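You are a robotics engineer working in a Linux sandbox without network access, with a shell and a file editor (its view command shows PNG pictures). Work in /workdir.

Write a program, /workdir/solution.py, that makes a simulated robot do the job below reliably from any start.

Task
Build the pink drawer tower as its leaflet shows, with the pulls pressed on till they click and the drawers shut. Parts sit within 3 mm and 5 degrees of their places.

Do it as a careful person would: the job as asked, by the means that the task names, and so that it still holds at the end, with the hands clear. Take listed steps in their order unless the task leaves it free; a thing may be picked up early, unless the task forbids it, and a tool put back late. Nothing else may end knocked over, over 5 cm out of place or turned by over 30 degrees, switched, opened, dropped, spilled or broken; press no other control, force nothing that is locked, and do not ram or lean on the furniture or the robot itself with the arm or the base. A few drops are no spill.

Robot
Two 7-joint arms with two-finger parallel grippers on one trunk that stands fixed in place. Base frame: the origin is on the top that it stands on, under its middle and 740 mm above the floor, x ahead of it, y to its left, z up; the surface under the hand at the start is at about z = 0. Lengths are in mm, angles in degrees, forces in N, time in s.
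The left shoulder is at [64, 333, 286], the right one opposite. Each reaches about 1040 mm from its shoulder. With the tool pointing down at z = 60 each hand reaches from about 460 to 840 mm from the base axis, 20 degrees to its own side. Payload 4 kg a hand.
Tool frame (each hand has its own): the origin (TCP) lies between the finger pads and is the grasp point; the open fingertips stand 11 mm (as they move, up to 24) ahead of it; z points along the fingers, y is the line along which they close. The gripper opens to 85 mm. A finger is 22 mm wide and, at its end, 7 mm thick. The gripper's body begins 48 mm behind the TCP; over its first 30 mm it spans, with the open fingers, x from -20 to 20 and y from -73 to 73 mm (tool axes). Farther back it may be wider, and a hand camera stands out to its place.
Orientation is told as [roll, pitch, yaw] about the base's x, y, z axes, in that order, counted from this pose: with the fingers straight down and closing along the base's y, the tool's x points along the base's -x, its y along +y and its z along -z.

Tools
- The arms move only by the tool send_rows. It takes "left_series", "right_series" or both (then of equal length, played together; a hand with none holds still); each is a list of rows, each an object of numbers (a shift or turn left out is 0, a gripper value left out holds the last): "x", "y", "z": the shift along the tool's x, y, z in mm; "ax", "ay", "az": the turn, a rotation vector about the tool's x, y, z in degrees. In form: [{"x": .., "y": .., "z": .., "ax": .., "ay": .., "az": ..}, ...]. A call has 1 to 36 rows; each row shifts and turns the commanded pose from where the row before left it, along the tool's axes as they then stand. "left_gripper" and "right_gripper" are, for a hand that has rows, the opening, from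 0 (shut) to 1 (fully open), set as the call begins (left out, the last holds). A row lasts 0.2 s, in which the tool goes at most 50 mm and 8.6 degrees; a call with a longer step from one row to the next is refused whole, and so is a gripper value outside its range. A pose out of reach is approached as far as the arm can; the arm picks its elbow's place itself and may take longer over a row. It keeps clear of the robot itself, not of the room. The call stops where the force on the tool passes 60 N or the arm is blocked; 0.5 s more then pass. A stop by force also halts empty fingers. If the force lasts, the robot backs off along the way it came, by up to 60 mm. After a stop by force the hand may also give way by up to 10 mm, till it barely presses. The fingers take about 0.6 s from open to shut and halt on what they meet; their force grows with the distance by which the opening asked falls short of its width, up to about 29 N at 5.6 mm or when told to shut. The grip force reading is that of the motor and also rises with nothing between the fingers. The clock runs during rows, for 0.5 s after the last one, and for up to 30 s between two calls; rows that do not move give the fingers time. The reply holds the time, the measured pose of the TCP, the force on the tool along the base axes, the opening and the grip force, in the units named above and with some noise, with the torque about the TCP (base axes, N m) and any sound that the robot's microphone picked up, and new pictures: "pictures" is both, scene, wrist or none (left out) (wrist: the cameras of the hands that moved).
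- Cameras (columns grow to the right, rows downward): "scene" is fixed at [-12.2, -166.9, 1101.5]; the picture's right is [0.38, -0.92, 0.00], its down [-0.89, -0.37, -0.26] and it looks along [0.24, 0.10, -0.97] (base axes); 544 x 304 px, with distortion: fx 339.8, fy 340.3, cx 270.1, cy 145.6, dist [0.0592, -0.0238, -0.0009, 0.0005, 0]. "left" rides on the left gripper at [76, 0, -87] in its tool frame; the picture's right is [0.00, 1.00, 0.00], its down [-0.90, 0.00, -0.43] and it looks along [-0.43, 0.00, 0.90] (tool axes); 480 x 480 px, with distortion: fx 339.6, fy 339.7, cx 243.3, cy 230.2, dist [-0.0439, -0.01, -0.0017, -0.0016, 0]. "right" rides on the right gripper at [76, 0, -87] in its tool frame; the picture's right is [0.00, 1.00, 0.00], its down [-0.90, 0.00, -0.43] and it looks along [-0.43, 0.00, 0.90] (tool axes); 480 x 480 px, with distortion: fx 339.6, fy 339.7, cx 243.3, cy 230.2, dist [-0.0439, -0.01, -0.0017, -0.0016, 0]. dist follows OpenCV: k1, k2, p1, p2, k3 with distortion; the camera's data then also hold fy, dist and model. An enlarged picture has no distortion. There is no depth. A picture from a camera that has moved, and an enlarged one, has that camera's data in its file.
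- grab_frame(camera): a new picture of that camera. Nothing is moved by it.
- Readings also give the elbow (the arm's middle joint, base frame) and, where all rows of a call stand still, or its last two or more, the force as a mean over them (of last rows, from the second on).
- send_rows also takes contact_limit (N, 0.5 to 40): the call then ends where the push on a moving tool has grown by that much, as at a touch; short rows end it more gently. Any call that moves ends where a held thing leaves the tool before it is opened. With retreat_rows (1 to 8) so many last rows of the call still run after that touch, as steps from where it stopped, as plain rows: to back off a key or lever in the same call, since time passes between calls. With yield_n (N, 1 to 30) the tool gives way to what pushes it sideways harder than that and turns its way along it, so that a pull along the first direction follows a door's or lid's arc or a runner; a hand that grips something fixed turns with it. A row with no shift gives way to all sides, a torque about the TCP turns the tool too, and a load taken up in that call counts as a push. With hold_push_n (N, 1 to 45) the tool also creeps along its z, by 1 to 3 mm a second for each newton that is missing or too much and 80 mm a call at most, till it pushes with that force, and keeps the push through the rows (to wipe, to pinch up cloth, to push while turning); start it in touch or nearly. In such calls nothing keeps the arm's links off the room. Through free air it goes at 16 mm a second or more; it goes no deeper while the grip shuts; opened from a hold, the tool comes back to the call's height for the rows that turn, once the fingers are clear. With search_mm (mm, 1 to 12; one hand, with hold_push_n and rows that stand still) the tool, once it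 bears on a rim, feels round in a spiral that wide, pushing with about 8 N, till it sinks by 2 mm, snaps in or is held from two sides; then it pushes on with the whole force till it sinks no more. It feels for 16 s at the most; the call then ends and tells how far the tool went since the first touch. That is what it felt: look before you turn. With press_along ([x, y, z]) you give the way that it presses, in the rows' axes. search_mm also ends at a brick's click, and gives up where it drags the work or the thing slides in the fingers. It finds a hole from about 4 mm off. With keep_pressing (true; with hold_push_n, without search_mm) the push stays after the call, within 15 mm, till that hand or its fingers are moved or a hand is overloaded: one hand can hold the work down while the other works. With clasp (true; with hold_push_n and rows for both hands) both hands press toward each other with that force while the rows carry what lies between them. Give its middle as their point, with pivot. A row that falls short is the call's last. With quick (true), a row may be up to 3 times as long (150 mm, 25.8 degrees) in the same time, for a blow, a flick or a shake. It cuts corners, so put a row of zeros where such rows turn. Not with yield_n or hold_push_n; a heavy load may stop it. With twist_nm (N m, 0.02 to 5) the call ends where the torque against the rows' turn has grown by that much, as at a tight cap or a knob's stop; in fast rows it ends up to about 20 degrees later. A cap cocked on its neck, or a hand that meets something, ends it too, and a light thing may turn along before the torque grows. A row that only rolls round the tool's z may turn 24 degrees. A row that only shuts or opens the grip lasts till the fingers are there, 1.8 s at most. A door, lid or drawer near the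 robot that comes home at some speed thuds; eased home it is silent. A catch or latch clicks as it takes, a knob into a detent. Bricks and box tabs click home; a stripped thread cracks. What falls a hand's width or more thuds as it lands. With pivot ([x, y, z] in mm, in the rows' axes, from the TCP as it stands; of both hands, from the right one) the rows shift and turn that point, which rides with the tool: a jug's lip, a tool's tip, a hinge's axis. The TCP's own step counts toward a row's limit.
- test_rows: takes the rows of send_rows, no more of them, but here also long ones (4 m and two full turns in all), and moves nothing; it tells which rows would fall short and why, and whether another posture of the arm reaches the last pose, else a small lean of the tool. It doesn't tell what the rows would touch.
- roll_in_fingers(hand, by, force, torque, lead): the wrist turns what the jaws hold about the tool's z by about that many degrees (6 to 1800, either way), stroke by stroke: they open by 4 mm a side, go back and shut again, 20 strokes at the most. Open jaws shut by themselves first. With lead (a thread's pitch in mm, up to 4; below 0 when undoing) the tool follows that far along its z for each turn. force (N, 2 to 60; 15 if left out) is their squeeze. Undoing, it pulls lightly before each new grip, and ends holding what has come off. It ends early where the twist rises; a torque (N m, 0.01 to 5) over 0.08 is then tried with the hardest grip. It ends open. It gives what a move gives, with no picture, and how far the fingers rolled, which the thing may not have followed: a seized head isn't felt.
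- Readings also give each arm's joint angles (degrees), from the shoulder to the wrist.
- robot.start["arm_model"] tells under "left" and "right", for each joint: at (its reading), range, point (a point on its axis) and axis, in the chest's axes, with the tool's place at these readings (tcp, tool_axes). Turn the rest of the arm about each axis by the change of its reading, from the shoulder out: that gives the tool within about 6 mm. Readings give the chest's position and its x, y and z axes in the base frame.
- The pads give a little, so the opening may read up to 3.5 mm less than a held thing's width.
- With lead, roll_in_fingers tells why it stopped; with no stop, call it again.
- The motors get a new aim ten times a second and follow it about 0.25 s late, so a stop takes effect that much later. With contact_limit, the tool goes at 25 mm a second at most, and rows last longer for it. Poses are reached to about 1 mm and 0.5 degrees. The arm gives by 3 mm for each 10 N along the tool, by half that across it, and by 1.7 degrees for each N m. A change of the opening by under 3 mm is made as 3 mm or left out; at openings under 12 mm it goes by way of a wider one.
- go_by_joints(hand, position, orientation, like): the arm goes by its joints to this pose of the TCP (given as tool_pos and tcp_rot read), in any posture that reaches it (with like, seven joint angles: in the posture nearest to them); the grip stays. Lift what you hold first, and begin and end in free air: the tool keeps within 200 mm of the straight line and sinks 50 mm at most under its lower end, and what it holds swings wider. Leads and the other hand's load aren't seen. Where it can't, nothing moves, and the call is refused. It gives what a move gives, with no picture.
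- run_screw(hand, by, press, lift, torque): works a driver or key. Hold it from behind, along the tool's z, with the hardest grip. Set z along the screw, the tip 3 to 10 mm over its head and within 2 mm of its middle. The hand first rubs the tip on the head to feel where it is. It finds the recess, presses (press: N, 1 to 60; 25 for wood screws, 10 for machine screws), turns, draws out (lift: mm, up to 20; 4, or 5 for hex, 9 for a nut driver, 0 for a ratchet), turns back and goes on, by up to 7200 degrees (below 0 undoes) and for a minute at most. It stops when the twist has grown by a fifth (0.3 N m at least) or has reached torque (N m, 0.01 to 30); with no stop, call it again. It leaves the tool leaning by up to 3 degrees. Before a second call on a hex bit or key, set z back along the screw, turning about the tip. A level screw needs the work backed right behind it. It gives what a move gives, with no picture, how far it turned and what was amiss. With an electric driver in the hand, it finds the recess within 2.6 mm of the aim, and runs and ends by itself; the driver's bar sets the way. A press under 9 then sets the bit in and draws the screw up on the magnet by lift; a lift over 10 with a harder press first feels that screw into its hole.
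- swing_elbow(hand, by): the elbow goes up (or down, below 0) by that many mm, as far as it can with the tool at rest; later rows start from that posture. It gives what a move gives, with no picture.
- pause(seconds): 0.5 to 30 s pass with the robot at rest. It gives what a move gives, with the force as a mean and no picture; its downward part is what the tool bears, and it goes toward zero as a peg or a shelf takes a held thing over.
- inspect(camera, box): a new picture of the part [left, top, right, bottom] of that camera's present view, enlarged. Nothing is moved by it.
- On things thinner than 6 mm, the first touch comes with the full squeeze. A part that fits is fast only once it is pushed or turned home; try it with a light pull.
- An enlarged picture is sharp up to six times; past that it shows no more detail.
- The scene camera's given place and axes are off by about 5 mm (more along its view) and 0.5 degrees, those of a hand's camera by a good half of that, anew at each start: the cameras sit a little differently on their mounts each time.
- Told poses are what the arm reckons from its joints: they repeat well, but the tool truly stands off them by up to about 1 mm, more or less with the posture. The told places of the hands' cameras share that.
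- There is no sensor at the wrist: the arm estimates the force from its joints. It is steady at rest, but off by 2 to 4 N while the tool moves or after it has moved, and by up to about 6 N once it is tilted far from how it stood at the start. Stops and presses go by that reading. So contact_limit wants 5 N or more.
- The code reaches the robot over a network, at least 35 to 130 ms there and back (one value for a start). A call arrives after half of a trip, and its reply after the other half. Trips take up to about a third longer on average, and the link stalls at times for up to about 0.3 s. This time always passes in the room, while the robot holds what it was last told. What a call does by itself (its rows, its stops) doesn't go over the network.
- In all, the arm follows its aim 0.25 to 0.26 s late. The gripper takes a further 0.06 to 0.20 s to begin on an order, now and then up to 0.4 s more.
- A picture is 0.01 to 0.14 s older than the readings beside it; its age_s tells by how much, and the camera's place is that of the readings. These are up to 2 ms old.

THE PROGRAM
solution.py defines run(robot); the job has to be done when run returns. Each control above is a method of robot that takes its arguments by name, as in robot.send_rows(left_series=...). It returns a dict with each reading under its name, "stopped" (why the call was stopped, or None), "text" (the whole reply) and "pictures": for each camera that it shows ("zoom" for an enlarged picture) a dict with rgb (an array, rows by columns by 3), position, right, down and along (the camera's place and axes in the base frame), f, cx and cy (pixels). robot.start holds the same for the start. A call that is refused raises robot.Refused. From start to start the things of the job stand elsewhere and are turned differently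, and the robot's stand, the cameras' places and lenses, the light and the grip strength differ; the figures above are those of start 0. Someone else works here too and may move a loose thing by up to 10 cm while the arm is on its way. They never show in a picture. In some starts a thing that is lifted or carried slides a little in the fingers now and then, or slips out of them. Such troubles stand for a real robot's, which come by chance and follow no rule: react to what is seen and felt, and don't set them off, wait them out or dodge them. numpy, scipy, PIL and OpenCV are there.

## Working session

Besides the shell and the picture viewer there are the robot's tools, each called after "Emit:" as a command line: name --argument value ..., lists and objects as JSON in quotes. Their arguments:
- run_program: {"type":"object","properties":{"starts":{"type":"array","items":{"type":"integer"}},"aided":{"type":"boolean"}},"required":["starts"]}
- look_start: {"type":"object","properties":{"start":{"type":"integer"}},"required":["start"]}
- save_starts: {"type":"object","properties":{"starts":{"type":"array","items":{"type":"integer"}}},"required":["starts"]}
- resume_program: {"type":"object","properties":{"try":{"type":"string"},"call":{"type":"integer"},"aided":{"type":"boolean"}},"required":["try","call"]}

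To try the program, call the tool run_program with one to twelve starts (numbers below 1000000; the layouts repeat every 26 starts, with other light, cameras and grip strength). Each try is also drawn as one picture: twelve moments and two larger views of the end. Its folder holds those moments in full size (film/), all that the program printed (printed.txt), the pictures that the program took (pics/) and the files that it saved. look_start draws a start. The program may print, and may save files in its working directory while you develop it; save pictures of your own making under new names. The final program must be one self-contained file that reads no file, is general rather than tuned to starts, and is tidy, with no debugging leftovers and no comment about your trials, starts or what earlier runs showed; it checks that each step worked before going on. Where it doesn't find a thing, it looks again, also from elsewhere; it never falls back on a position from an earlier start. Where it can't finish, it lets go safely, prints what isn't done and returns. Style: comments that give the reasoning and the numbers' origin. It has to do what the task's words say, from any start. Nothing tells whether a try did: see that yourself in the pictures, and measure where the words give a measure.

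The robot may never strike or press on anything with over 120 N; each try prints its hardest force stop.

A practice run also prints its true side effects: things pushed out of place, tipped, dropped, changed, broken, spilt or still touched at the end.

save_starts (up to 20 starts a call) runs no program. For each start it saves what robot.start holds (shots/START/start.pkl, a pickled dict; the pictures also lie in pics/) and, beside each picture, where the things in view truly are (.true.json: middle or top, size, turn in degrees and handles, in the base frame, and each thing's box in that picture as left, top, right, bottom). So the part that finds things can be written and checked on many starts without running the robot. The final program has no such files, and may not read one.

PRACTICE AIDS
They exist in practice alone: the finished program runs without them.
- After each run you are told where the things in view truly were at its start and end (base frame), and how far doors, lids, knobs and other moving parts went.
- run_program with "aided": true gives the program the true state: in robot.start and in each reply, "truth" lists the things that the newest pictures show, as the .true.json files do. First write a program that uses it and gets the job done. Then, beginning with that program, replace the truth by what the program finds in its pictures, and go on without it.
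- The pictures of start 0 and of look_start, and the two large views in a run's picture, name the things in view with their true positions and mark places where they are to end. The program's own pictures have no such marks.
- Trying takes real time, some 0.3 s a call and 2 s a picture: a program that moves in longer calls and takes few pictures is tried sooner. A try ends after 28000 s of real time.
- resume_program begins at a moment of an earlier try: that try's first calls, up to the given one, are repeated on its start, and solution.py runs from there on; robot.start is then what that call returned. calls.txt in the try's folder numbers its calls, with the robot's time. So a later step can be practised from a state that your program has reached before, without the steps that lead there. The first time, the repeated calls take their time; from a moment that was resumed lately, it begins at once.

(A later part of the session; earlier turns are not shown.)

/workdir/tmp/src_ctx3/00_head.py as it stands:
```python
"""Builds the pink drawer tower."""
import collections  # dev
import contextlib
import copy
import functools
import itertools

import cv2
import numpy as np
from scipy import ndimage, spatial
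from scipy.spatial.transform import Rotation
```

```bash
cd /workdir; cat src/00_head.py src/10_frames.py src/20_shapes.py
```

```text
"""Builds the pink drawer tower."""
import collections  # dev
import contextlib
import copy
import dataclasses
import functools
import itertools

import cv2
import numpy as np
from scipy import ndimage, spatial
from scipy.spatial.transform import Rotation


# ------------------------------------------------------------------ frames
# Poses are 4 x 4 matrices in the base frame; lengths in mm, angles in degrees.

X, Y, Z = np.eye(3)
DOWN = np.diag([-1.0, 1.0, -1.0, 1.0])  # the tool at roll = pitch = yaw = 0


def shift(x=0.0, y=0.0, z=0.0):
    T = np.eye(4)
    T[:3, 3] = x, y, z
    return T


def turn(axis, degrees=1.0):
    T = np.eye(4)
    T[:3, :3] = Rotation.from_rotvec(np.asarray(axis, float) * degrees, degrees=True).as_matrix()
    return T


def flat(x, y, z=0.0, yaw=0.0):
    """The pose of something that stands level."""
    return shift(x, y, z) @ turn(Z, yaw)


def inv(T):
    out = np.eye(4)
    out[:3, :3] = T[:3, :3].T
    out[:3, 3] = -T[:3, :3].T @ T[:3, 3]
    return out


def apply(T, points):
    return np.asarray(points, float) @ T[:3, :3].T + T[:3, 3]


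def rotvec(T):
    return Rotation.from_matrix(T[:3, :3]).as_rotvec(degrees=True)


def nudge(six):
    """A small motion from a shift and a rotation vector."""
    return shift(*six[:3]) @ turn(six[3:])


def six_of(T):
    return np.r_[T[:3, 3], rotvec(T)]


def tidy(T):
    """The same pose without the rounding errors of a long product."""
    return nudge(six_of(T))


def yaw_of(T):
    return np.degrees(np.arctan2(T[1, 0] - T[0, 1], T[0, 0] + T[1, 1]))


def tilt_of(T):
    return np.degrees(np.arccos(np.clip(T[2, 2], -1, 1)))


def wrap(degrees, period=360.0):
    return (degrees + period / 2) % period - period / 2


def norm(v):
    return np.sqrt(dot(v, v))


def unit(v):
    v = np.asarray(v, float)
    return v / np.maximum(norm(v), 1e-9)[..., None]


def dot(a, b):
    return np.einsum('...k,...k->...', a, b)


def skin(boxes, spacing):
    """Points on the faces of boxes."""
    out = []
    for low, high in boxes:
        ticks = [np.linspace(a, b, int(np.ceil((b - a) / spacing)) + 1) for a, b in zip(low, high)]
        grid = np.stack(np.meshgrid(*ticks), -1).reshape(-1, 3)
        out.append(grid[((grid == low) | (grid == high)).any(1)])
    return np.vstack(out)


def box_distance(points, boxes):
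    """From each point to the nearest of the boxes; below zero inside."""
    out = abs(points[:, None] - boxes.mean(1)) - (boxes[:, 1] - boxes[:, 0]) / 2
    return (norm(np.maximum(out, 0)) + np.minimum(out.max(-1), 0)).min(1)


def corners(boxes):
    """The eight corners of each box."""
    return np.where(np.array(list(itertools.product((0, 1), repeat=3)), bool), boxes[:, 1:], boxes[:, :1])

# ------------------------------------------------------------------ the kit
# Each part has its origin under its middle, x across the tower and y towards its back.
# The sizes were measured on enlarged pictures of the parts.

PEG_X, PEG_Y = 45.0, 50.0
D = dict(base_t=9.0, plate_r=4.0, peg_r=3.0, base_peg=7.0, stop_w=35.8, stop_y=53.0, shelf_t=8.0, win_x=24.5, win_y0=-36.5, win_y1=32.5,
         hole_r=3.3, wall_h=34.0, tray_x=32.7, tray_y0=-44.0, tray_y1=-12.0, well_y=22.0, well_r=22.1, top_floor=5.0,
         dr_x=38.0, dr_y=54.0, dr_r=3.6, dr_t=2.8, lug_x=9.0, lug_y=-65.0, lug_z0=0.0, lug_z1=14.0, lug_hole=-60.0, lug_r=2.6,
         bevel=0.5, dr_bevel=0.85, wall_bevel=0.5,
         pull_x=13.0, pull_back=5.5, pull_front=-15.5, pull_h=10.5, pull_r=8.1, stem_r=2.5, stem=8.5, pull_bevel=0.75,
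         cup_r=21.0, cup_h=48.0, cup_t=2.5)


def circle(x, y, r, n=24):
    a = np.arange(n) * 2 * np.pi / n
    return np.c_[x + r * np.cos(a), y + r * np.sin(a)]


def oblong(x0, x1, y0, y1, radii=(0, 0, 0, 0)):
    """Counter-clockwise outline from the corner (x1, y1) on, each corner with its own radius."""
    out = []
    for k, ((sx, sy), r) in enumerate(zip(((1, 1), (-1, 1), (-1, -1), (1, -1)), np.broadcast_to(radii, 4))):
        a = np.radians(90 * k + np.linspace(0, 90, 7 if r else 1))
        out.append(np.c_[(x1 if sx > 0 else x0) - sx * r + r * np.cos(a), (y1 if sy > 0 else y0) - sy * r + r * np.sin(a)])
    return np.vstack(out)


class Shape:
    """A part as points on its edges, which are looked for in pictures, and as boxes,
    which hide edges and which the gripper has to clear."""

    def __init__(self, colour, spacing=2.5):
        self.colour, self.spacing = colour, spacing
        self.boxes = np.zeros((0, 2, 3))
        self.edges = np.zeros((0, 15))  # point, tangent, the two faces' normals, bevel, smooth, length

    def bounds(self):
        return np.array([self.boxes[:, 0].min(0), self.boxes[:, 1].max(0)])

    @property
    def middle(self):
        return self.bounds.mean(0)

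    @property
    def radius(self):
        return norm(self.bounds[1] - self.bounds[0]) / 2

    def box(self, x0, x1, y0, y1, z0, z1):
        self.boxes = np.r_[self.boxes, [np.sort([[x0, y0, z0], [x1, y1, z1]], axis=0)]]

    def edge(self, a, b, n1, n2, bevel=0.0, smooth=False):
        a, b = np.asarray(a, float), np.asarray(b, float)
        n = max(1, int(round(norm(b - a) / self.spacing)))
        points = a + (np.arange(n)[:, None] + 0.5) / n * (b - a)
        rest = np.r_[unit(b - a), unit(n1), unit(n2), bevel, smooth, norm(b - a) / n]
        self.edges = np.r_[self.edges, np.c_[points, np.tile(rest, (n, 1))]]

    @staticmethod
    def _sides(outline, hollow):
        ends = np.roll(outline, -1, axis=0)
        normals = unit(np.c_[ends[:, 1] - outline[:, 1], outline[:, 0] - ends[:, 0], np.zeros(len(ends))])
        return ends, -normals if hollow else normals

    def rim(self, outline, z, bevel=0.0, hollow=False, slopes=(90, 0)):
        """A level edge between two faces whose normals rise by `slopes` degrees."""
        ends, normals = self._sides(outline, hollow)
        for a, b, n in zip(outline, ends, normals):
            n1, n2 = (n * np.cos(s) + Z * np.sin(s) for s in np.radians(slopes))
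            self.edge((*a, z), (*b, z), n1, n2, bevel)

    def flanks(self, outline, z0, z1, bevel=0.0):
        """Upright edges; those of a round flank show only as its outline."""
        _, normals = self._sides(outline, False)
        for a, n1, n2 in zip(outline, np.roll(normals, 1, axis=0), normals):
            smooth = n1 @ n2 > 0.7
            self.edge((*a, z0), (*a, z1), n1, n2, 0.0 if smooth else bevel, smooth)

    def prism(self, outline, z0, z1, bevel=0.0, foot=True):
        self.rim(outline, z1, bevel)
        self.flanks(outline, z0, z1, bevel)
        if foot:
            self.rim(outline, z0, bevel, slopes=(-90, 0))

    def slab(self, x0, x1, y0, y1, z0, z1, r):
        """Boxes that fill an oblong with round corners."""
        self.box(x0 + r, x1 - r, y0, y1, z0, z1)
        self.box(x0, x1, y0 + r, y1 - r, z0, z1)

    def peg(self, x, y, z0, z1):
        r = D['peg_r']
        self.rim(circle(x, y, r - 1, 10), z1, slopes=(90, 45))
        self.rim(circle(x, y, r, 12), z1 - 1.5, slopes=(45, 0))
        self.flanks(circle(x, y, r, 24), z0, z1 - 1.5)
        self.box(x - 0.8 * r, x + 0.8 * r, y - 0.8 * r, y + 0.8 * r, z0, z1 - 0.5)

    def hole(self, x, y, z, r):
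        self.rim(circle(x, y, r, 14), z - 1, hollow=True, slopes=(45, 0))
        self.rim(circle(x, y, r + 1, 14), z, hollow=True, slopes=(90, 45))

    def stop(self, z):
        w, y = D['stop_w'], D['stop_y']
        self.prism(oblong(-w, w, y, 56), z, z + 9, 0.3, foot=False)
        self.box(-w, w, y, 56, z, z + 9)


CORNERS = [(sx * PEG_X, sy * PEG_Y) for sx in (-1, 1) for sy in (-1, 1)]


def make_base():
    s, t = Shape('pink'), D['base_t']
    s.prism(oblong(-51, 51, -56, 56, D['plate_r']), 0, t, D['bevel'])
    s.slab(-51, 51, -56, 56, 0, t, 3)
    s.stop(t)
    for x, y in CORNERS:
        s.peg(x, y, t, t + D['base_peg'])
    return s


def make_shelf():
    s, t, wx, y0, y1 = Shape('pink'), D['shelf_t'], D['win_x'], D['win_y0'], D['win_y1']
    s.prism(oblong(-51, 51, -56, 56, D['plate_r']), 0, t, D['bevel'])
    s.rim(oblong(-wx, wx, y0, y1), t, hollow=True)
    s.rim(oblong(-wx, wx, y0, y1), 0, hollow=True, slopes=(-90, 0))
    for k in (-1, 1):
        s.box(k * wx, k * 51, -53, 53, 0, t)
    s.box(-48, 48, -56, y0, 0, t)
    s.box(-48, 48, y1, 56, 0, t)
    s.stop(t)
    for x, y in CORNERS:
        s.hole(x, y, t, D['hole_r'])
    return s


def make_top():
    s = Shape('pink')
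    tx, y0, y1 = D['tray_x'], D['tray_y0'], D['tray_y1']
    s.prism(oblong(-51, 51, -56, 56, D['plate_r']), 0, 16, D['bevel'])
    s.rim(oblong(-tx, tx, y0, y1), 16, hollow=True)
    s.rim(circle(0, D['well_y'], D['well_r'], 48), 16, hollow=True)
    s.slab(-51, 51, -56, 56, 0, D['top_floor'], 3)
    s.box(-48, 48, -56, y0, 0, 16)
    s.box(-48, 48, y1, D['well_y'] - D['well_r'], 0, 16)
    s.box(-48, 48, D['well_y'] + D['well_r'], 56, 0, 16)
    for k in (-1, 1):
        s.box(k * tx, k * 51, -53, 53, 0, 16)
        s.box(k * D['well_r'], k * tx, y1, 53, 0, 16)
    for x, y in CORNERS:
        s.hole(x, y, 16, D['hole_r'])
    return s


def make_wall():
    s, h = Shape('pink'), D['wall_h']
    s.prism(oblong(-6, 6, -56, 56), 0, h, D['wall_bevel'])
    s.box(-6, 6, -56, 56, 0, h)
    for k in (-1, 1):
        s.peg(0, k * PEG_Y, h, 49)
        s.edge((-6, k * 44, h), (6, k * 44, h), Z, Z + 0.1 * Y)
    return s


def make_drawer():
    s = Shape('white')
    x, y, t = D['dr_x'], D['dr_y'], D['dr_t']
    s.prism(oblong(-x, x, -y, y, D['dr_r']), 0, 30, D['dr_bevel'])
    s.rim(oblong(t - x, x - t, t - y, y - t, D['dr_r'] - t), 30, 0.3, hollow=True)
    s.slab(-x, x, -y, y, 0, 4, 2)
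    for k in (-1, 1):
        s.box(k * x, k * (x - t), 2 - y, y - 2, 0, 30)
        s.box(2 - x, x - 2, k * y, k * (y - t), 0, 30)
    s.prism(oblong(-D['lug_x'], D['lug_x'], D['lug_y'], 1 - y), D['lug_z0'], D['lug_z1'], 0.5)
    s.box(-D['lug_x'], D['lug_x'], D['lug_y'], -y, D['lug_z0'], D['lug_z1'])
    s.hole(0, D['lug_hole'], D['lug_z1'], D['lug_r'])
    return s


def make_divider():
    s = Shape('yellow')
    s.prism(oblong(-34.5, 34.5, -1.5, 1.5), 0, 25, 0.2)
    s.box(-34.5, 34.5, -1.5, 1.5, 0, 25)
    return s


def make_pull():
    """The origin is where the stem leaves the underside."""
    s, x, r = Shape('teal', 1.0), D['pull_x'], D['pull_r']
    s.prism(oblong(-x, x, D['pull_front'], D['pull_back'], (0, 0, r, r)), 0, D['pull_h'], D['pull_bevel'])
    s.box(-x, x, D['pull_front'] + r / 2, D['pull_back'], 0, D['pull_h'])
    s.box(r / 2 - x, x - r / 2, D['pull_front'] + 0.6, D['pull_back'], 0, D['pull_h'])
    s.flanks(circle(0, 0, D['stem_r']), 0.7 - D['stem'], 0)
    s.rim(circle(0, 0, D['stem_r'], 12), 0.5 - D['stem'], 0.5, slopes=(-90, 0))
    s.box(-1.7, 1.7, -1.7, 1.7, -D['stem'], 0)
    return s


def make_cup():
    s, r, h = Shape('teal'), D['cup_r'], D['cup_h']
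    s.prism(circle(0, 0, r, 48), 0, h, 0.5)
    s.rim(circle(0, 0, r - D['cup_t'], 48), h, 0.5, hollow=True)
    for a in np.radians((20, 45, 70)):
        s.box(-r * np.cos(a), r * np.cos(a), -r * np.sin(a), r * np.sin(a), 0, h - 1)
    return s


def make_board():
    """The dividers' wooden board; the origin lies under the middle one of its three slots."""
    s = Shape('board')
    s.prism(oblong(-40, 100, -66, 66, 4), 0, 12, 0.5)
    s.box(-40, 100, -66, 66, 0, 12)
    return s


def make_rack():
    """The stretch of the wooden peg board on which one wall stands."""
    s = Shape('board')
    s.prism(oblong(-25, 25, -63, 63), 0, 8)
    s.box(-25, 25, -63, 63, 0, 8)
    for k in (-1, 1):
        s.peg(0, k * PEG_Y, 8, 15.5)
    return s


SHAPES = dict(board=make_board(), rack=make_rack(), base=make_base(), wall=make_wall(), drawer=make_drawer(), pull=make_pull(),
              divider=make_divider(), shelf=make_shelf(), top=make_top(), cup=make_cup())
```

```bash
cd /workdir; cat src/30_vision.py
```

```text
# ------------------------------------------------------------------ pictures

COLOURS = ['pink', 'white', 'yellow', 'teal', 'board']
WOOD = np.array([0.18, -0.27], np.float32)  # the table's log(red / green) and log(blue / green) in neutral light


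def ramp(value, low, high):
    return np.clip((value - low) / (high - low), 0, 1)


def disc(radius):
    return cv2.getStructuringElement(cv2.MORPH_ELLIPSE, (2 * int(round(radius)) + 1,) * 2)


def fill(image, points, value):
    cv2.fillConvexPoly(image, cv2.convexHull(np.int32(16 * points)), float(value), shift=4)


def sample(image, uv):
    """Bilinear values of an image at an array of (column, row) places."""
    flat_uv = np.ascontiguousarray(uv, np.float32).reshape(-1, 2)
    count = len(flat_uv)
    grid = np.resize(flat_uv, (count // 1024 + 1, 1024, 2))
    values = cv2.remap(image, grid, None, cv2.INTER_LINEAR, borderMode=cv2.BORDER_REPLICATE)
    return values.reshape(-1, *image.shape[2:])[:count].reshape(uv.shape[:-1] + image.shape[2:])


class Picture:
    """A picture with its camera; `blinds` are (pose, boxes) of the robot's parts that stand in the view."""

    def __init__(self, data, mount=np.eye(4), blinds=()):
        self.told = np.eye(4)
        axes = np.c_[data['right'], data['down'], data['along']]
        self.told[:3, :3], self.told[:3, 3] = Rotation.from_matrix(axes).as_matrix(), data['position']
        self.mount, self.blinds = mount, list(blinds)
        self.f = np.array([data['f'], data.get('fy', data['f'])])
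        self.centre = np.array([data['cx'], data['cy']])
        self.dist = np.asarray(data.get('dist', np.zeros(5)), float)
        self.rgb = np.asarray(data['rgb'])
        self.size = np.array(self.rgb.shape[1::-1])
        self._cache = {}

    @property
    def pose(self):
        return self.told @ self.mount

    def pixel(self, local):
        """Pixels of points given in the camera's own frame."""
        xy = local[..., :2] / np.maximum(local[..., 2:], 1e-3)
        xy = np.clip(xy, -1.5, 1.5)  # the lens model folds back far outside the view
        x, y = xy[..., 0], xy[..., 1]
        k1, k2, p1, p2, k3 = self.dist
        r2 = x * x + y * y
        radial = 1 + r2 * (k1 + r2 * (k2 + r2 * k3))
        xy = np.stack([x * radial + 2 * p1 * x * y + p2 * (r2 + 2 * x * x),
                       y * radial + p1 * (r2 + 2 * y * y) + 2 * p2 * x * y], -1)
        return xy * self.f + self.centre

    def project(self, points):
        return self.pixel(apply(inv(self.pose), points))

    def within(self, uv, margin=0.0):
        return np.all((uv >= margin) & (uv <= self.size - 1 - margin), axis=-1)

    def ray(self, uv):
        K = np.array([[self.f[0], 0, self.centre[0]], [0, self.f[1], self.centre[1]], [0, 0, 1]])
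        xy = cv2.undistortPoints(np.reshape(uv, (-1, 1, 2)).astype(float), K, self.dist).reshape(np.shape(uv))
        return unit(np.concatenate([xy, np.ones(xy.shape[:-1] + (1,))], -1) @ self.pose[:3, :3].T)

    def on_level(self, uv, z):
        ray, eye = self.ray(uv), self.pose[:3, 3]
        return eye + ray * ((z - eye[2]) / np.minimum(ray[..., 2:], -1e-3))

    def _kept(self, key, make):
        if key not in self._cache:
            self._cache[key] = make()
        return self._cache[key]

    def logs(self):
        """Logarithms of the colours: shade and exposure then only add a constant."""
        return self._kept('logs', lambda: np.log(cv2.GaussianBlur(self.rgb.astype(np.float32), (0, 0), 0.8) + 6))

    def channels(self):
        """Brightness and two colour differences, in which edges are measured."""
        mix = np.array([[0.33, 0.33, 0.33], [0.5, -1.0, 0.5], [0.7, 0.0, -0.7]], np.float32)
        return self._kept('channels', lambda: self.logs() @ mix.T)

    def tints(self):
        """Redness and blueness, counted from the table's, which takes out the camera's colour cast."""
        def make():
            r, g, b = np.moveaxis(self.logs(), -1, 0)
            tints, wood = np.stack([r - g, b - g], -1), WOOD
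            for reach in (0.16, 0.1):
                table = tints[::4, ::4][(norm(tints[::4, ::4] - wood) < reach) & (g[::4, ::4] > 3.3)]
                if len(table) > 500:
                    wood = np.median(table, axis=0)
            return np.moveaxis(tints - wood, -1, 0)
        return self._kept('tints', make)

    def colour(self, name):
        """How surely each pixel has a colour, from 0 to 1. Counted from the table, white lies at (-0.19, 0.26),
        pink at (0.25, 0.3), or (0.3, 0) where the table lights it, teal beyond (-0.5, 0.2) and yellow beyond (0, -0.45)."""
        def make():
            red, blue = self.tints()
            if name == 'pink':
                return ramp(blue + 0.8 * red, 0.13, 0.25) * ramp(red, -0.12, -0.02)
            if name == 'teal':
                return ramp(red, -0.35, -0.55) * ramp(blue, -0.05, 0.08)
            if name == 'yellow':
                return cv2.dilate(ramp(blue, -0.17, -0.32) * ramp(red, 0.35, 0.22), disc(1))  # glare pales a divider's narrow top
            if name == 'white':
                return ramp(blue, 0.09, 0.18) * ramp(red, 0.0, -0.1) * ramp(red, -0.45, -0.3)
            if name == 'board':
                return ramp(blue, 0.09, 0.05) * ramp(abs(red), 0.2, 0.12)
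            return ramp(abs(blue), 0.13, 0.07) * ramp(abs(red + 0.3 * blue), 0.08, 0.04)
        return self._kept(name, lambda: make().astype(np.float32))

    def open_view(self):
        """1 where no part of the robot stands in the view."""
        def make():
            mask, back = np.ones(self.rgb.shape[:2], np.uint8), inv(self.pose)
            for pose, boxes in self.blinds:
                for box in boxes:
                    local = apply(back @ pose, skin([box], 40))
                    local = local[local[:, 2] > 0.3 * norm(local)]
                    if len(local) > 2:
                        cv2.fillConvexPoly(mask, cv2.convexHull(np.int32(self.pixel(local))), 0)
            return cv2.erode(mask, np.ones((13, 13), np.uint8), borderValue=1).astype(np.float32)
        return self._kept('open', make)

    def shows(self, points, margin=2.0):
        """The pixels of points, and which of them are in plain view."""
        local = apply(inv(self.pose), points)
        uv = self.pixel(local)
        return uv, self.within(uv, margin) & (local[..., 2] > 0) & (sample(self.open_view(), uv) > 0.5)

    def ground(self, level, corner, cells, cell):
        """The pixels of a level grid (rows along y), and a weight that is 1 for a view straight down and 0 for none.
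        Only every fourth cell is worked out; those between follow smoothly."""
        coarse = -(-np.asarray(cells) // 4)
        ticks = [corner[k] + cell * (4 * np.arange(coarse[k]) + 1.5) for k in (0, 1)]
        grid = np.stack(np.meshgrid(*ticks, [level]), -1)[:, :, 0]
        local = apply(inv(self.pose), grid)
        steep = np.maximum(unit(self.pose[:3, 3] - grid)[..., 2], 0) ** 8 * (local[..., 2] > 0.5 * norm(local))
        uv, steep = (cv2.resize(np.float32(a), None, fx=4, fy=4)[:cells[1], :cells[0]] for a in (self.pixel(local), steep))
        return uv, steep * cv2.remap(self.open_view(), uv, None, cv2.INTER_NEAREST)

    def edge_maps(self, blur):
        """For 8 directions: how near each pixel is to an edge that runs across that direction."""
        def make():
            c = self.channels()
            gx, gy = (cv2.Sobel(c, cv2.CV_32F, *d, scale=1 / 8) for d in ((1, 0), (0, 1)))
            xx, yy, xy = dot(gx, gx), dot(gy, gy), dot(gx, gy)
            across = 0.5 * np.arctan2(2 * xy, xx - yy)
            size = np.sqrt(xx + yy)
            strength = size / (size + 0.03) * (size >= 0.7 * cv2.dilate(size, np.ones((3, 3), np.uint8)))
            reach = cv2.getStructuringElement(cv2.MORPH_ELLIPSE, (2 * blur + 1,) * 2)
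            return np.stack([cv2.GaussianBlur(cv2.dilate(strength * np.cos(across - a) ** 8, reach), (0, 0), 0.6 * blur)
                             for a in np.float32(np.arange(8) * np.pi / 8)])
        return self._kept(('edges', blur), make)


def hidden(points, eye, solids, grow=0.0):
    """Which points have one of the solids, (pose, boxes) each, between them and the eye."""
    out = np.zeros(len(points), bool)
    for pose, boxes in solids:
        back = inv(pose)
        start = np.float32(apply(back, points).T[:, None])
        step = np.float32(apply(back, eye)[:, None, None]) - start + np.float32(1e-12)
        a, b = ((np.float32(side.T[..., None]) - start) / step for side in (boxes[:, 0] - grow, boxes[:, 1] + grow))
        enter, leave = np.minimum(a, b).max(0), np.maximum(a, b).min(0)
        out |= ((enter < leave) & (leave > 0) & (enter < 1)).any(0)
    return out


class Outline:
    """The edge points of a group of parts that one picture should show.
    `members` are (shape, pose within the group); `others` are solids that may hide them."""

    def __init__(self, members, pose, picture, others=()):
        self.picture = picture
        eye = picture.pose[:3, 3]
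        own = [(pose @ place, shape.boxes) for shape, place in members]
        found = []
        for shape, place in members:
            e, T = shape.edges, pose @ place
            point, tangent, n1, n2 = apply(T, e[:, :3]), *(e[:, k:k + 3] @ T[:3, :3].T for k in (3, 6, 9))
            view = unit(eye - point)
            f1, f2 = dot(n1, view), dot(n2, view)
            contour = (f1 > 0) != (f2 > 0)
            # On a bevel the contour lies where the view grazes it, and a crease in its middle.
            out = unit(np.where(contour[:, None], n1 * abs(f2)[:, None] + n2 * abs(f1)[:, None], n1 + n2))
            point = point + e[:, 12:13] * (out - (n1 + n2) / (1 + dot(n1, n2))[:, None])
            keep = contour | ((f1 > 0) & (e[:, 13] == 0))
            keep &= picture.within(picture.project(point), 3) & (abs(dot(tangent, view)) < 0.985)
            rows = np.c_[point, tangent, out, contour, e[:, 14] * norm(np.cross(tangent, view)),
                         np.full(len(e), COLOURS.index(shape.colour))]
            found.append(rows[keep])
        rows = np.vstack(found)
        rows = rows[~hidden(rows[:, :3] + 0.5 * rows[:, 6:9], eye, own, -0.1)]
        rows = rows[~hidden(rows[:, :3] + 0.8 * unit(eye - rows[:, :3]), eye, others, 0.2)]
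        rows = rows[~hidden(rows[:, :3], eye, picture.blinds, 1.0)]
        world = rows[:, :3]
        self.points, self.contour, self.length = apply(inv(pose), world), rows[:, 9] > 0, rows[:, 10]
        self.colours = rows[:, 11].astype(int)
        self.uv = picture.project(world)
        along = unit(picture.project(world + 0.1 * rows[:, 3:6]) - self.uv)
        normal = np.c_[along[:, 1], -along[:, 0]]
        outward = dot(picture.project(world + 0.1 * rows[:, 6:9]) - self.uv, normal) >= 0
        self.normal = np.where(outward[:, None], normal, -normal)
        self.scale = picture.f[0] / norm(world - eye)  # pixels to the mm
        # Edges that fall within two pixels of each other share one edge in the picture.
        gaps, reach = np.float32(self.uv[:, None] - self.uv), 2.5 * self.scale
        across, lengthwise = dot(gaps, np.float32(self.normal)), dot(gaps, np.float32(along))
        crowd = (np.exp(-0.125 * across ** 2) * np.maximum(1 - abs(lengthwise) / np.float32(reach), 0)).T @ self.length / 2.5
        self.weight = self.length * np.where(self.contour, 1.0, 0.6) / np.maximum(crowd, 1) ** 1.5

    def colour_at(self, uv):
        """The colour map of each point's own part, at places shaped (..., points, 2)."""
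        return sum((self.colours == k) * sample(self.picture.colour(COLOURS[k]), uv) for k in np.unique(self.colours))

    def flow(self, pose, axes):
        """Pixels that each point moves for each of the six small motions in the frame `axes`."""
        local = apply(inv(axes) @ pose, self.points)
        steps = [0 * local] + [e + 0 * local for e in np.eye(3)] + [local @ np.radians(np.cross(e, np.eye(3))) for e in np.eye(3)]
        uv = self.picture.project(apply(axes, local + 0.01 * np.array(steps)))
        return np.moveaxis(uv[1:] - uv[0], 0, -1) / 0.01

    def peaks(self, reach):
        """Offsets along each point's normal, and how much each looks like this edge."""
        steps = np.arange(-reach - 1, reach + 1.01, 0.5)
        uv = self.uv + steps[:, None, None] * self.normal
        side = np.c_[-self.normal[:, 1], self.normal[:, 0]]
        profile = sum(sample(self.picture.channels(), uv + k * side) for k in (-1.5, 0, 1.5)) / 3
        slope = norm(profile[2:] - profile[:-2])
        left, mid, right = slope[:-2], slope[1:-1], slope[2:]
        offset = steps[2:-2, None] + 0.25 * (left - right) / np.minimum(left - 2 * mid + right, -1e-6)
        uv = uv[2:-2]
        inner, outer = self.colour_at(uv - 2.5 * self.normal), self.colour_at(uv + 2.5 * self.normal)
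        # A contour has the part's colour inside and counts more with another outside; a crease has it on both sides.
        # Light from the neighbours tints a part, so the wrong colour only weakens an edge.
        fits = np.where(self.contour, inner * (1 - P['outer'] * outer), np.sqrt(inner * outer))
        strength = mid ** 2 / (mid ** 2 + P['s0'] ** 2) * (0.6 + 0.4 * mid / (mid + 0.1))
        return offset, np.where((mid > left) & (mid >= right), strength * (P['floor'] + (1 - P['floor']) * fits), 0.0), fits


P = dict(floor=0.5, outer=0.35, s0=0.02, region=0.25, sfloor=0.5)


def sweep(members, pose, pictures, others, axes, spans, count):
    """The best few poses on a grid: `spans` gives (reach, step) for some of the six motions in the frame `axes`."""
    ticks = [np.arange(-int(r / s), int(r / s) + 1) * s for r, s in spans.values()]
    grid = np.array(list(itertools.product(*ticks)))
    score = np.zeros(len(grid))
    for picture in pictures:
        o = Outline(members, pose, picture, others)
        if len(o.uv) < 8:
            continue
        flow = o.flow(pose, axes)[:, :, list(spans)]
        pixels_a_step = np.median(abs(np.einsum('nd,ndk->nk', o.normal, flow)) @ [s for _, s in spans.values()])
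        maps = picture.edge_maps(int(np.clip(round(0.4 * pixels_a_step), 1, 4)))
        bins = np.round(np.arctan2(o.normal[:, 1], o.normal[:, 0]) / (np.pi / 8)).astype(int) % 8
        aside = np.float32((0.7 * o.scale + 1.5)[:, None] * o.normal)
        for part in np.array_split(np.arange(len(grid)), len(grid) // 300 + 1):
            uv = np.float32(o.uv.ravel() + grid[part] @ flow.reshape(-1, len(spans)).T).reshape(len(part), -1, 2)
            col, row = (np.clip(np.int32(uv[..., k] + 0.5), 0, picture.size[k] - 1) for k in (0, 1))
            inner, outer, edge = o.colour_at(uv - aside), o.colour_at(uv + aside), maps[bins, row, col]
            score[part] += (edge * (P['sfloor'] + (1 - P['sfloor']) * inner)) @ o.weight + (inner - outer) @ (P['region'] * o.contour * o.weight)
    peaks = np.flatnonzero(score >= ndimage.maximum_filter(score.reshape([len(t) for t in ticks]), 3).ravel())
    steps = grid[peaks[np.argsort(-score[peaks])[:count]]] @ np.eye(6)[list(spans)]
    return [tidy(axes @ nudge(six) @ inv(axes) @ pose) for six in steps]


def pull_of_edges(o, width):
    """Each point's offset to its likeliest edge, the trust in it, and how well its colour fits."""
    offset, strength, colour = o.peaks(np.ceil(2.5 * width))
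    likely = strength * np.exp(-0.5 * (offset / width) ** 2)
    best = likely.argmax(0), np.arange(len(o.uv))
    return offset[best], likely[best], colour[best]


def edge_weights(o, trust):
    """Errors of neighbouring points go together: 20 mm of edge count as one reading good to 0.15 mm or half a pixel."""
    return trust * o.weight / 20 / (0.5 ** 2 + (0.15 * o.scale) ** 2)


class Fit:
    """Moves a group of parts from the pose `start` till its edges lie on those of the pictures.
    `spread` is the doubt of `prior` in the six motions of the frame `axes`. Gives the pose, the length of edge
    that is `seen`, the share of it that was found (`match`), and a `merit` by which to compare fits."""

    WIDTHS = (3.0, 3.0, 2.0, 2.0, 1.4, 1.0, 1.0, 1.0)

    def __init__(self, members, prior, pictures, spread, others, axes, start):
        to_axes, pose = inv(prior) @ axes, start
        stiffness = np.diag(1 / np.square(spread))
        for width in self.WIDTHS:
            here = pose @ to_axes
            off = six_of(inv(axes) @ here)
            H, g = stiffness.copy(), -stiffness @ off
            found, coloured, self.seen, self.pairs = 0.0, 0.0, 0.0, []
            for picture in pictures:
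                o = Outline(members, pose, picture, others)
                if len(o.uv) == 0:
                    continue
                offset, trust, colour = pull_of_edges(o, width)
                J, w = np.einsum('nd,ndk->nk', o.normal, o.flow(pose, here)), edge_weights(o, trust)
                H, g = H + J.T @ (J * w[:, None]), g + J.T @ (w * offset)
                found, coloured, self.seen = found + trust @ o.weight, coloured + colour @ o.weight, self.seen + o.weight.sum()
                self.pairs.append((o, o.uv + offset[:, None] * o.normal, w))
            pose = tidy(here @ nudge(np.linalg.solve(H, g)) @ inv(to_axes))
        self.pose, self.colour = pose, coloured / max(self.seen, 1e-9)
        self.match = found / max(self.seen, 1e-9) * ramp(self.colour, 0.05, 0.4)
        self.merit = self.seen * (self.match - 0.25) - P['pen'] * off @ stiffness @ off
        self.doubt = np.sqrt(np.diag(np.linalg.inv(H)))  # dev


P['pen'] = 2.0


def best_fit(members, prior, pictures, spread, others, axes, spans, count=3):
    """The best of the fits from a sweep's `count` best poses and, if more than one is asked for, from the prior itself."""
    starts = sweep(members, prior, pictures, others, axes, spans, count) + [prior] * (count > 1)
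    fit = max((Fit(members, prior, pictures, spread, others, axes, start) for start in starts), key=lambda f: f.merit)
    fit.args = (members, prior, pictures, spread, others, axes, spans)  # dev
    return fit


def fit_mount(groups):
    """The camera's true place on its mount. Each group is a list of fits of one level thing, each to one picture,
    with the hand turned different ways. The mount is off by about 3 mm and 0.3 degrees."""
    mount, poses = np.eye(4), [group[0].pose for group in groups]
    heights = [round(p[2, 3] / 8) * 8 for p in poses]
    stiffness = np.diag(1 / np.square([3, 3, 3, 0.3, 0.3, 0.3] + [50, 50, 0.3, 0.1, 0.1, 20] * len(groups)))
    for _ in range(4):
        off_level = [six_of(inv(flat(*p[:2, 3], z, yaw_of(p))) @ p) for p, z in zip(poses, heights)]
        H, g = stiffness.copy(), -stiffness @ np.concatenate([six_of(mount)] + off_level)
        for k, (group, pose) in enumerate(zip(groups, poses)):
            for o, targets, w in (pair for fit in group for pair in fit.pairs):
                o.picture.mount = mount
                J = np.zeros((len(w), len(g)))
                J[:, :6] = -np.einsum('nd,ndk->nk', o.normal, o.flow(pose, o.picture.pose))
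                J[:, 6 * k + 6:6 * k + 12] = np.einsum('nd,ndk->nk', o.normal, o.flow(pose, pose))
                miss = dot(targets - o.picture.project(apply(pose, o.points)), o.normal)
                H, g = H + J.T @ (J * w[:, None]), g + J.T @ (w * miss)
        step = np.linalg.solve(H, g).reshape(-1, 6)
        mount, poses = mount @ nudge(step[0]), [p @ nudge(s) for p, s in zip(poses, step[1:])]
    return mount, poses
```

```bash
cd /workdir; cat src/40_robot.py src/45_find.py
```

```text
# ------------------------------------------------------------------ the robot's own shape


def tip_ahead(opening):
    """How far the fingertips stand ahead of the TCP (found by touching the table)."""
    return float(np.interp(opening, [0, 12, 25, 38, 51, 68, 85], [24.2, 24.5, 24.0, 23.0, 20.8, 16.9, 11.0]))


def finger_boxes(opening, palm=48):
    """Pads, finger backs, their linkage and the palm, which begins `palm` mm behind the TCP, in the tool frame."""
    tip, half = tip_ahead(opening), opening / 2
    knuckle, crank = half + 32, 63 + 0.14 * opening
    boxes = []
    for k in (-1, 1):
        boxes += [[[-11, k * half, tip - 38], [11, k * (half + 7.5), tip]],
                  [[-8, k * (half + 7.5), tip - 38], [8, k * (half + 14), tip - 6]]]
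        for z0, z1, wide in ((37, 50, 16), (50, 65, 20), (65, 80, 20), (80, 110, 20)):
            outer = np.interp(z1, [45, 90], [knuckle, crank])
            inner = np.interp(z1, [42, 85], [half, min(half, 6)])
            boxes.append([[-wide, k * inner, tip - z1], [wide, k * outer, tip - z0]])
    boxes.append([[-20, -40, -78], [20, 40, -palm]])
    return np.sort(np.array(boxes, float), axis=1)


def finger_blinds(opening):
    """What of the gripper hides things from its own camera, which sees past the palm's round shoulder."""
    return finger_boxes(opening, 57)


# The gripper's round body, the hand camera on its bracket, the wrist and the sensor housing on it.
WRIST_BOXES = np.array([[[-38, -27, -150], [38, 27, -78]], [[-27, -38, -150], [27, 38, -78]],
                        [[30, -17, -130], [98, 17, -78]], [[-46, -46, -350], [46, 46, -150]],
                        [[40, -48, -172], [80, 48, -130]]], float)

# The mast between the arms: its foot, its clamp and its pole, which leans backwards.
MAST_BOXES = np.array([[[-52, -52, 0], [52, 52, 70]], [[-125, -26, 70], [84, 26, 115]],
                       [[-90, -22, 115], [22, 22, 330]], [[-200, -22, 330], [-40, 22, 700]]], float)


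class Chain:
    """One arm's joints, to know beforehand what it reaches and where its links go."""

    def __init__(self, model, chest):
        self.at, self.range = np.array(model['at']), np.array(model['range'])
        self.points, self.axes = apply(chest, model['point']), unit(np.array(model['axis']) @ chest[:3, :3].T)
        home = shift(*model['tcp'])
        home[:3, :3] = np.array(model['tool_axes']).T
        self.home = tidy(chest @ home)
        self.handed = np.sign(self.axes[6] @ self.home[:3, 2])  # the arms' joints count opposite ways
        self.shoulder = np.r_[self.points[0, :2], self.points[1, 2]]

    def forward(self, q):
        """For rows of joint angles: the joints' points and axes, and the tool's pose."""
        R, t = np.tile(np.eye(3), (len(q), 1, 1)), np.zeros((len(q), 3))
        points, axes = [], []
        for point, axis, angle in zip(self.points, self.axes, (q - self.at).T):
            points.append(R @ point + t)
            axes.append(R @ axis)
            R = R @ Rotation.from_rotvec(angle[:, None] * axis, degrees=True).as_matrix()
            t = points[-1] - R @ point
        tool = np.tile(np.eye(4), (len(q), 1, 1))
        tool[:, :3, :3], tool[:, :3, 3] = R @ self.home[:3, :3], R @ self.home[:3, 3] + t
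        return np.stack(points, 1), np.stack(axes, 1), tool

    def solve(self, goals):
        """Joint angles with the elbow straight up (joint 3 at 0), and by how many degrees each stays clear of its ends."""
        goals = np.asarray(goals)
        wrist = goals[:, :3, 3] - 310 * goals[:, :3, 2] - self.shoulder
        q = np.tile([0.0, 30, 0, 90, 0, 60, 0], (len(goals), 1))
        q[:, 0] = np.degrees(np.arctan2(wrist[:, 1], wrist[:, 0])) * np.sign(self.axes[0, 2])
        free = [0, 1, 3, 4, 5]
        for _ in range(24):
            points, axes, tool = self.forward(q)
            ahead = tool[:, None, :3, 2]
            miss = np.c_[goals[:, :3, 3] - tool[:, :3, 3], 300 * (goals[:, :3, 2] - tool[:, :3, 2])]
            J = np.concatenate([np.cross(axes, tool[:, None, :3, 3] - points), 300 * np.cross(axes, ahead)], -1)[:, free]
            step = np.degrees(np.linalg.solve(J @ J.transpose(0, 2, 1) + 50 * np.eye(5), J @ miss[..., None])[..., 0])
            q[:, free] += step * np.minimum(1, 20 / np.maximum(abs(step).max(1, keepdims=True), 1e-9))
            if abs(step).max() < 0.05:
                break
        roll = np.arctan2(dot(np.cross(tool[:, :3, 0], goals[:, :3, 0]), axes[:, 6]), dot(tool[:, :3, 0], goals[:, :3, 0]))
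        q[:, 6] = np.degrees(roll)
        return q, np.where(norm(miss) < 3, self.slack(q), -norm(miss))

    def track(self, q, poses):
        """The joint angles at each of the poses, from each row of q on. Rows move the joints as little as can be,
        so the elbow drifts aside as the hand turns."""
        q, out = np.array(q, float, ndmin=2), []
        for pose in poses:
            for _ in range(2):
                points, axes, tool = self.forward(q)
                miss = np.c_[pose[:3, 3] - tool[:, :3, 3], Rotation.from_matrix(pose[:3, :3] @ tool[:, :3, :3].transpose(0, 2, 1)).as_rotvec()]
                J = np.concatenate([np.cross(axes, tool[:, None, :3, 3] - points), axes], -1).transpose(0, 2, 1)
                q = q + np.degrees(np.linalg.pinv(J) @ miss[..., None])[..., 0]
            out.append(q)
        return np.stack(out, 1)

    def postures(self, pose):
        """Joint angles for one pose with the elbow straight up, and ever farther to either side."""
        out = [self.solve([pose])[0][0]]
        for side in (-1, 1):
            q = out[0]
            for _ in range(3):
                points, axes, tool = (a[0] for a in self.forward(q[None]))
                J = np.c_[np.cross(axes, tool[:3, 3] - points), axes].T
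                idle = np.linalg.svd(J)[2][-1]
                q = self.track(q + 16 * side * idle * np.sign(idle[2]), [pose])[0, 0]
                out.append(q)
        return np.array(out)[[0, 1, 4, 2, 5, 3, 6]]

    def slack(self, q):
        """By how many degrees the joints stay clear of their ends."""
        slack = np.minimum(q - self.range[:, 0], self.range[:, 1] - q)
        slack[:, 3] = np.minimum(slack[:, 3], (q[:, 3] - 12) / 2)  # a stretched elbow has no reach to spare
        slack[:, 5] = np.minimum(slack[:, 5], q[:, 5] - 5)  # and a straight wrist can't turn every way
        return slack.min(1)

    def spine(self, q):
        """Points along the middle of the arm from its foot to its fingers; all of it lies within 55 mm of them."""
        points, _, tool = self.forward(np.atleast_2d(q))
        ends = [points[:, 0] * [1, 1, 0]] + [points[:, k] for k in (1, 3, 5, 6)] + [apply_each(tool, p) for p in ([50, 0, -120], [0, 0, -20])]
        return np.concatenate([a[:, None] + (b - a)[:, None] * np.linspace(0, 1, 8)[:, None] for a, b in zip(ends, ends[1:])], 1)

    def polar(self, pose):
        """Bearing from the shoulder, distance from it and height."""
        x, y = pose[:2, 3] - self.shoulder[:2]
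        return np.array([np.degrees(np.arctan2(y, x)), np.hypot(x, y), pose[2, 3]])

    def at_polar(self, pose, bearing, radius, z):
        pose = pose.copy()
        pose[:3, 3] = apply(flat(*self.shoulder[:2], z, bearing), [radius, 0, 0])
        return pose

    def swing(self, a, b, roll):
        """Poses from a to b round the shoulder; the hand turns the way that the last joint, now at `roll`, allows."""
        q = self.solve([a, b])[0]
        q[0, 6] = roll + wrap(q[0, 6] - roll)
        start, end = self.polar(a), self.polar(b)
        way = np.hypot(np.radians(end[0] - start[0]) * max(start[1], end[1]), norm(end[1:] - start[1:]))
        steps = int(max(way / 30, abs(q[1] - q[0]).max() / 8, (abs(q[1] - q[0]) @ [1, 0, 0, 0, 1, 0, 1] + norm(rotvec(inv(a) @ b))) / 16)) + 1
        shares = np.arange(1, steps) / steps
        tools = self.forward(q[0] + shares[:, None] * (q[1] - q[0]))[2] if steps > 1 else []
        return [self.at_polar(tool, *(start + s * (end - start))) for tool, s in zip(tools, shares)] + [b]


def apply_each(poses, point):
    return poses[:, :3, :3] @ np.asarray(point, float) + poses[:, :3, 3]


# ------------------------------------------------------------------ moving


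class Setback(Exception):
    """A step didn't work out, but may at another try."""


def between(a, b, mm, degrees):
    """Poses on the straight way from a to b (b included), with steps no longer than given."""
    rv = rotvec(inv(a) @ b)
    n = int(max(1, np.ceil(norm(b[:3, 3] - a[:3, 3]) / mm), np.ceil(norm(rv) / degrees)))
    return [shift(*(b[:3, 3] - a[:3, 3]) * k / n) @ a @ turn(rv * k / n) for k in range(1, n + 1)]


class Arm:
    """One arm: its readings, and the pose last commanded, on which rows build."""

    def __init__(self, rig, name):
        self.rig, self.name = rig, name
        start = rig.robot.start
        chest = shift(*start['chest position'])
        chest[:3, :3] = np.array(start['chest axes']).T
        self.chain = Chain(start['arm_model'][name], chest)
        self.aim, self.mount = self.pose, np.eye(4)
        self.held, self.grasp, self.width = None, None, None  # the part in the hand, its pose there and its width
        self.sample = Picture(start['pictures'][name])
        self.told_camera = inv(self.pose) @ self.sample.told

    def reading(self, key):
        return np.array(self.rig.reply[f'{self.name}_{key}'], float)

    @property
    def pose(self):
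        T = shift(*self.reading('tool_pos'))
        T[:3, :3] = Rotation.from_euler('xyz', self.reading('tcp_rot'), degrees=True).as_matrix()
        return T @ DOWN

    @property
    def opening(self):
        return float(self.reading('gripper_width'))

    @property
    def joints(self):
        return self.reading('joint angles')

    @property
    def camera(self):
        """The camera's pose in the tool frame."""
        return self.told_camera @ self.mount

    @property
    def points(self):
        """Points on the hand and on what it holds, in the tool frame; an empty hand gets room to open and shut."""
        if self.held:
            return np.vstack([finger_points(self.width), WRIST_POINTS, apply(self.grasp, self.held.shape.edges[::2, :3])])
        return np.vstack([finger_points(14), finger_points(50), finger_points(85), WRIST_POINTS])

    def send(self, poses, opening=None, **options):
        """Plays the poses as rows. Returns why the arm stopped, or None."""
        if opening is not None:
            options[f'{self.name}_gripper'] = float(np.clip(opening / 85, 0, 1))
        poses = [p for a, b in zip([self.aim] + poses, poses) for p in between(a, b, 48, 8.4)]
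        for first in range(0, len(poses), 36):
            rows = []
            for pose in poses[first:first + 36]:
                step = np.round(six_of(inv(self.aim) @ pose), 3)
                rows.append(dict(zip(('x', 'y', 'z', 'ax', 'ay', 'az'), map(float, step))))
                self.aim = tidy(self.aim @ nudge(step))
            stopped = self.rig.call('send_rows', **{f'{self.name}_series': rows}, **options)
            if stopped or 'hold_push_n' in options:
                self.aim = self.pose
            if stopped:
                return stopped
        return None

    def line(self, goal, mm=25.0, **options):
        return self.send(between(self.aim, goal, mm, 7.0), **options)

    def slide(self, by, mm=25.0, **options):
        return self.line(shift(*by) @ self.aim, mm, **options)

    def settle(self, goal, mm=0.35, degrees=0.3):
        """The joints have play, so the aim is shifted till the reading meets the goal."""
        for _ in range(4):
            miss = six_of(inv(self.pose) @ goal)
            if norm(miss[:3]) < mm and norm(miss[3:]) < degrees:
                break
            self.send([self.aim @ nudge(0.8 * miss)] * 2)

    def fingers(self, opening):
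        """The fingers need 0.6 s and may start 0.6 s late; the call itself adds 0.5 s."""
        return self.send([self.aim] * 4, opening)

    def let_go(self):
        part, self.held = self.held, None
        part.pose = self.pose @ self.grasp
        return part

    def snap(self, box=None):
        """A picture of the whole view, or an enlarged one of a box in it."""
        robot = self.rig.robot
        if box is None:
            data = robot.grab_frame(camera=self.name)['pictures'][self.name]
        else:
            data = robot.inspect(camera=self.name, box=[int(v) for v in box])['pictures']['zoom']
        picture = Picture(data, self.mount, self.rig.blinds())
        picture.arm = self
        return picture

    def foresee(self, pose):
        """What the camera would have in view with the tool at this pose."""
        picture = copy.copy(self.sample)
        picture.told, picture.mount = pose @ self.told_camera, self.mount
        picture.blinds = [(pose, finger_blinds(self.width if self.held else self.opening))]
        return picture


class Rig:
    """The robot with its last readings."""

    def __init__(self, robot):
        self.robot, self.reply, self.heard = robot, robot.start, ''
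        self.arms = [Arm(self, 'left'), Arm(self, 'right')]
        feet = [[[x - 50, y - 50, 0], [x + 50, y + 50, 350]] for x, y, _ in (arm.chain.shoulder for arm in self.arms)]
        self.trunk = np.r_[feet, MAST_BOXES]

    def call(self, name, **arguments):
        self.reply = getattr(self.robot, name)(**arguments)
        self.heard += str(self.reply.get('heard') or '')
        log_call(self, name, arguments)  # dev
        for arm in self.arms:
            if arm.held and arm.opening < 0.3 * arm.width:
                arm.aim = arm.pose
                part = arm.let_go()
                part.lost = True
                raise Setback(f'the {part.kind} slipped out of the fingers')
        return self.reply['stopped']

    def other(self, arm):
        return self.arms[arm is self.arms[0]]

    def blinds(self):
        """What of the robot may stand in a hand camera's view."""
        return [(arm.pose, finger_blinds(arm.width if arm.held else arm.opening)) for arm in self.arms] + [(np.eye(4), self.trunk)]


# ------------------------------------------------------------------ finding the parts

KIT = dict(base=1, wall=6, drawer=3, pull=3, divider=3, shelf=2, top=1, cup=1)


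def lying(kind, rotation, support=0.0):
    """The pose of a part that is turned so and rests on a level support."""
    return shift(z=support - apply(rotation, SHAPES[kind].edges[:, :3])[:, 2].min()) @ rotation


# The ways in which the parts lie about. Walls stand in a rack 8 mm high and dividers in slots 4 mm above the table.
# A pull leans on its stem (30 degrees follow from its sizes) or stands on its flat back.
RESTS = {kind: [np.eye(4)] for kind in KIT}
RESTS.update(wall=[shift(z=8)], divider=[shift(z=4)], pull=[lying('pull', turn(X, a)) for a in (30.4, -90)])

# The ways in which a part can be laid on the bare table to be taken anew.
STOPS = {**RESTS, 'wall': [np.eye(4)], 'divider': [np.eye(4)]}


class Part:
    def __init__(self, kind, pose):
        self.kind, self.shape, self.pose = kind, SHAPES[kind], pose
        self.host, self.lost = None, False  # the part that it is built into; whether its pose is only a guess

    @property
    def members(self):
        return [(self.shape, np.eye(4))]

    @property
    def solid(self):
        return self.pose, self.shape.boxes

    @property
    def middle(self):
        return apply(self.pose, self.shape.middle)

    @property
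    def top(self):
        return apply(self.pose, self.shape.edges[:, :3])[:, 2].max()

    def overlaps(self, other):
        """Whether the two fill the same space, as two readings of one thing do."""
        return any(np.mean(box_distance(apply(inv(b.pose) @ a.pose, a.shape.edges[::3, :3]), b.shape.bounds[None]) < -0.5) > 0.1
                   for a, b in ((self, other), (other, self))) or norm(self.middle - other.middle) < 10


def members_of(parts, pose):
    """Parts that move as one, with their places in the frame `pose`."""
    return [(part.shape, inv(pose) @ part.pose) for part in parts]


def steepness(picture, points):
    """The cosine of the angle between the view and the vertical."""
    return unit(picture.pose[:3, 3] - points)[..., 2]


def best_views(pictures, part, count):
    """The pictures that show the part most fully and most steeply."""
    points = apply(part.pose, part.shape.edges[::5, :3])
    worth = np.array([p.shows(points)[1].mean() ** 3 * steepness(p, part.middle) ** 2 for p in pictures])
    return [pictures[k] for k in np.argsort(-worth)[:count] if worth[k] > 0.2]


def plan_view(pictures, colour, level, corner, cells, cell):
    """A map of a colour at some height, rows along y; the steeper a view, the more it counts."""
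    total, weight = np.zeros((2, cells[1], cells[0]), np.float32)
    for picture in pictures:
        uv, shown = picture.ground(level, corner, cells, cell)
        total += shown * cv2.remap(picture.colour(colour), uv, None, cv2.INTER_LINEAR)
        weight += shown
    return total / np.maximum(weight, 1e-3)


def stencil(kind, pose, cell):
    """The part seen from above, counting for it, in a border of 6 mm that counts against it."""
    shape = SHAPES[kind]
    half = int(norm(apply(pose, shape.edges[:, :3])[:, :2]).max() / cell) + 5
    mask = np.zeros((2 * half + 1,) * 2, np.uint8)
    for box in apply(pose, corners(shape.boxes)):
        fill(mask, box[:, :2] / cell + half, 1)
    border = cv2.dilate(mask, disc(6 / cell)) - mask
    return np.float32(mask / mask.sum() - border / border.sum())


def hunches(kind, rest, pictures, low, high, cell=2.0):
    """Poses between the corners low and high at which the kind's colour has its outline, the likeliest first."""
    shape = SHAPES[kind]
    level = np.percentile(apply(rest, shape.edges[:, :3])[:, 2], 60)
    view = plan_view(pictures, shape.colour, level, low, np.int32((high - low) / cell), cell)
    yaws = np.arange(0, 180, 6) if shape.radius > 35 else [0]
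    best, which = np.full(view.shape, -1, np.float32), np.zeros(view.shape)
    for yaw in yaws:
        score = cv2.filter2D(view, -1, stencil(kind, turn(Z, yaw) @ rest, cell), borderType=cv2.BORDER_CONSTANT)
        which[score > best], best = yaw, np.maximum(best, score)
    rows, cols = np.nonzero((best > 0.22) & (best >= ndimage.maximum_filter(best, int(40 / cell))))
    return [flat(low[0] + cell * c, low[1] + cell * r, 0, which[r, c]) @ rest
            for r, c in sorted(zip(rows, cols), key=lambda rc: -best[rc])[:KIT[kind] + 4]]


def level_axes(pose):
    """Level axes through a pose's origin, x as near to its own as can be."""
    return flat(*pose[:3, 3], np.degrees(np.arctan2(pose[1, 0], pose[0, 0])))


def fit_resting(part, pictures, others=(), reach=6.0, angle=4.0, loose=False):
    """Fits a part that has kept its way of lying; if `loose`, it may lean on something."""
    step = max(1.5, reach / 8)
    spans = {0: (reach, step), 1: (reach, step)}
    if part.kind != 'cup':
        spans[5] = (angle, max(70 / part.shape.radius, angle / 12))
    spread = (20, 20, 4, 15, 15, 20) if loose else (20, 20, 1, 0.2, 0.2, 20)
    return Fit(part.members, part.pose, pictures, spread, others, level_axes(part.pose), spans)


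def merit(fit):
    """Millimetres of edge that were found, less a share of those that were missed."""
    return fit.seen * (fit.match - 0.25)


def turnings(part):
    """The part's pose turned in all ways that look alike from above."""
    pivot = part.middle if part.kind == 'pull' else part.pose[:3, 3]
    yaws = dict(wall=[0], divider=[0], cup=[0], pull=range(0, 360, 45)).get(part.kind, [0, 180])
    return [Part(part.kind, shift(*pivot) @ turn(Z, yaw) @ shift(*-pivot) @ part.pose) for yaw in yaws]


def confirm(part, pictures):
    """Moves a hunch onto the part and gives the merit of that; 0 if the pictures don't bear it out."""
    views, angle = best_views(pictures, part, 3), 24 if part.kind == 'pull' else 4
    if not views:
        return 0
    fits = [max((fit_resting(p, views[:1], angle=angle) for p in turnings(part)), key=merit)]
    if fits[0].match < 0.25:
        return 0
    part.pose = fits[0].pose
    # The cameras' mounts may be off, so each picture gets a fit of its own. A print on a leaflet
    # stands higher than the table, so that the views disagree on its place.
    fits += [fit_resting(part, [view], reach=8) for view in views[1:]]
    agree = [norm(apply(f.pose, part.shape.middle) - part.middle) < 10 for f in fits]
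    part.match = np.mean(np.multiply(agree, [f.match for f in fits]))
    return np.mean(np.multiply(agree, [merit(f) for f in fits])) if part.match > 0.28 else 0


def search(kinds, pictures, known, low, high):
    """Parts of these kinds that the pictures show besides the known ones, no more than the kit has."""
    guesses = [Part(kind, pose) for kind in kinds for rest in RESTS[kind] for pose in hunches(kind, rest, pictures, low, high)]
    guesses = [(confirm(part, pictures), part) for part in guesses if not any(map(part.overlaps, known))]
    found = []
    for worth, part in sorted(guesses, key=lambda g: -g[0]):
        if worth > 0 and sum(p.kind == part.kind for p in known + found) < KIT[part.kind] and not any(map(part.overlaps, known + found)):
            found.append(part)
    return found


def find_board(dividers, pictures):
    """The board has the table's colour, so it is looked for by its edges, round the dividers that stand in it."""
    middle = np.mean([d.pose[:3, 3] for d in dividers], axis=0)
    boards = [Part('board', flat(*middle[:2], 0, yaw_of(dividers[0].pose) + yaw)) for yaw in (0, 180)]
    fits = [fit_resting(board, best_views(pictures, board, 3), [d.solid for d in dividers]) for board in boards]
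    return Part('board', max(fits, key=merit).pose)
```

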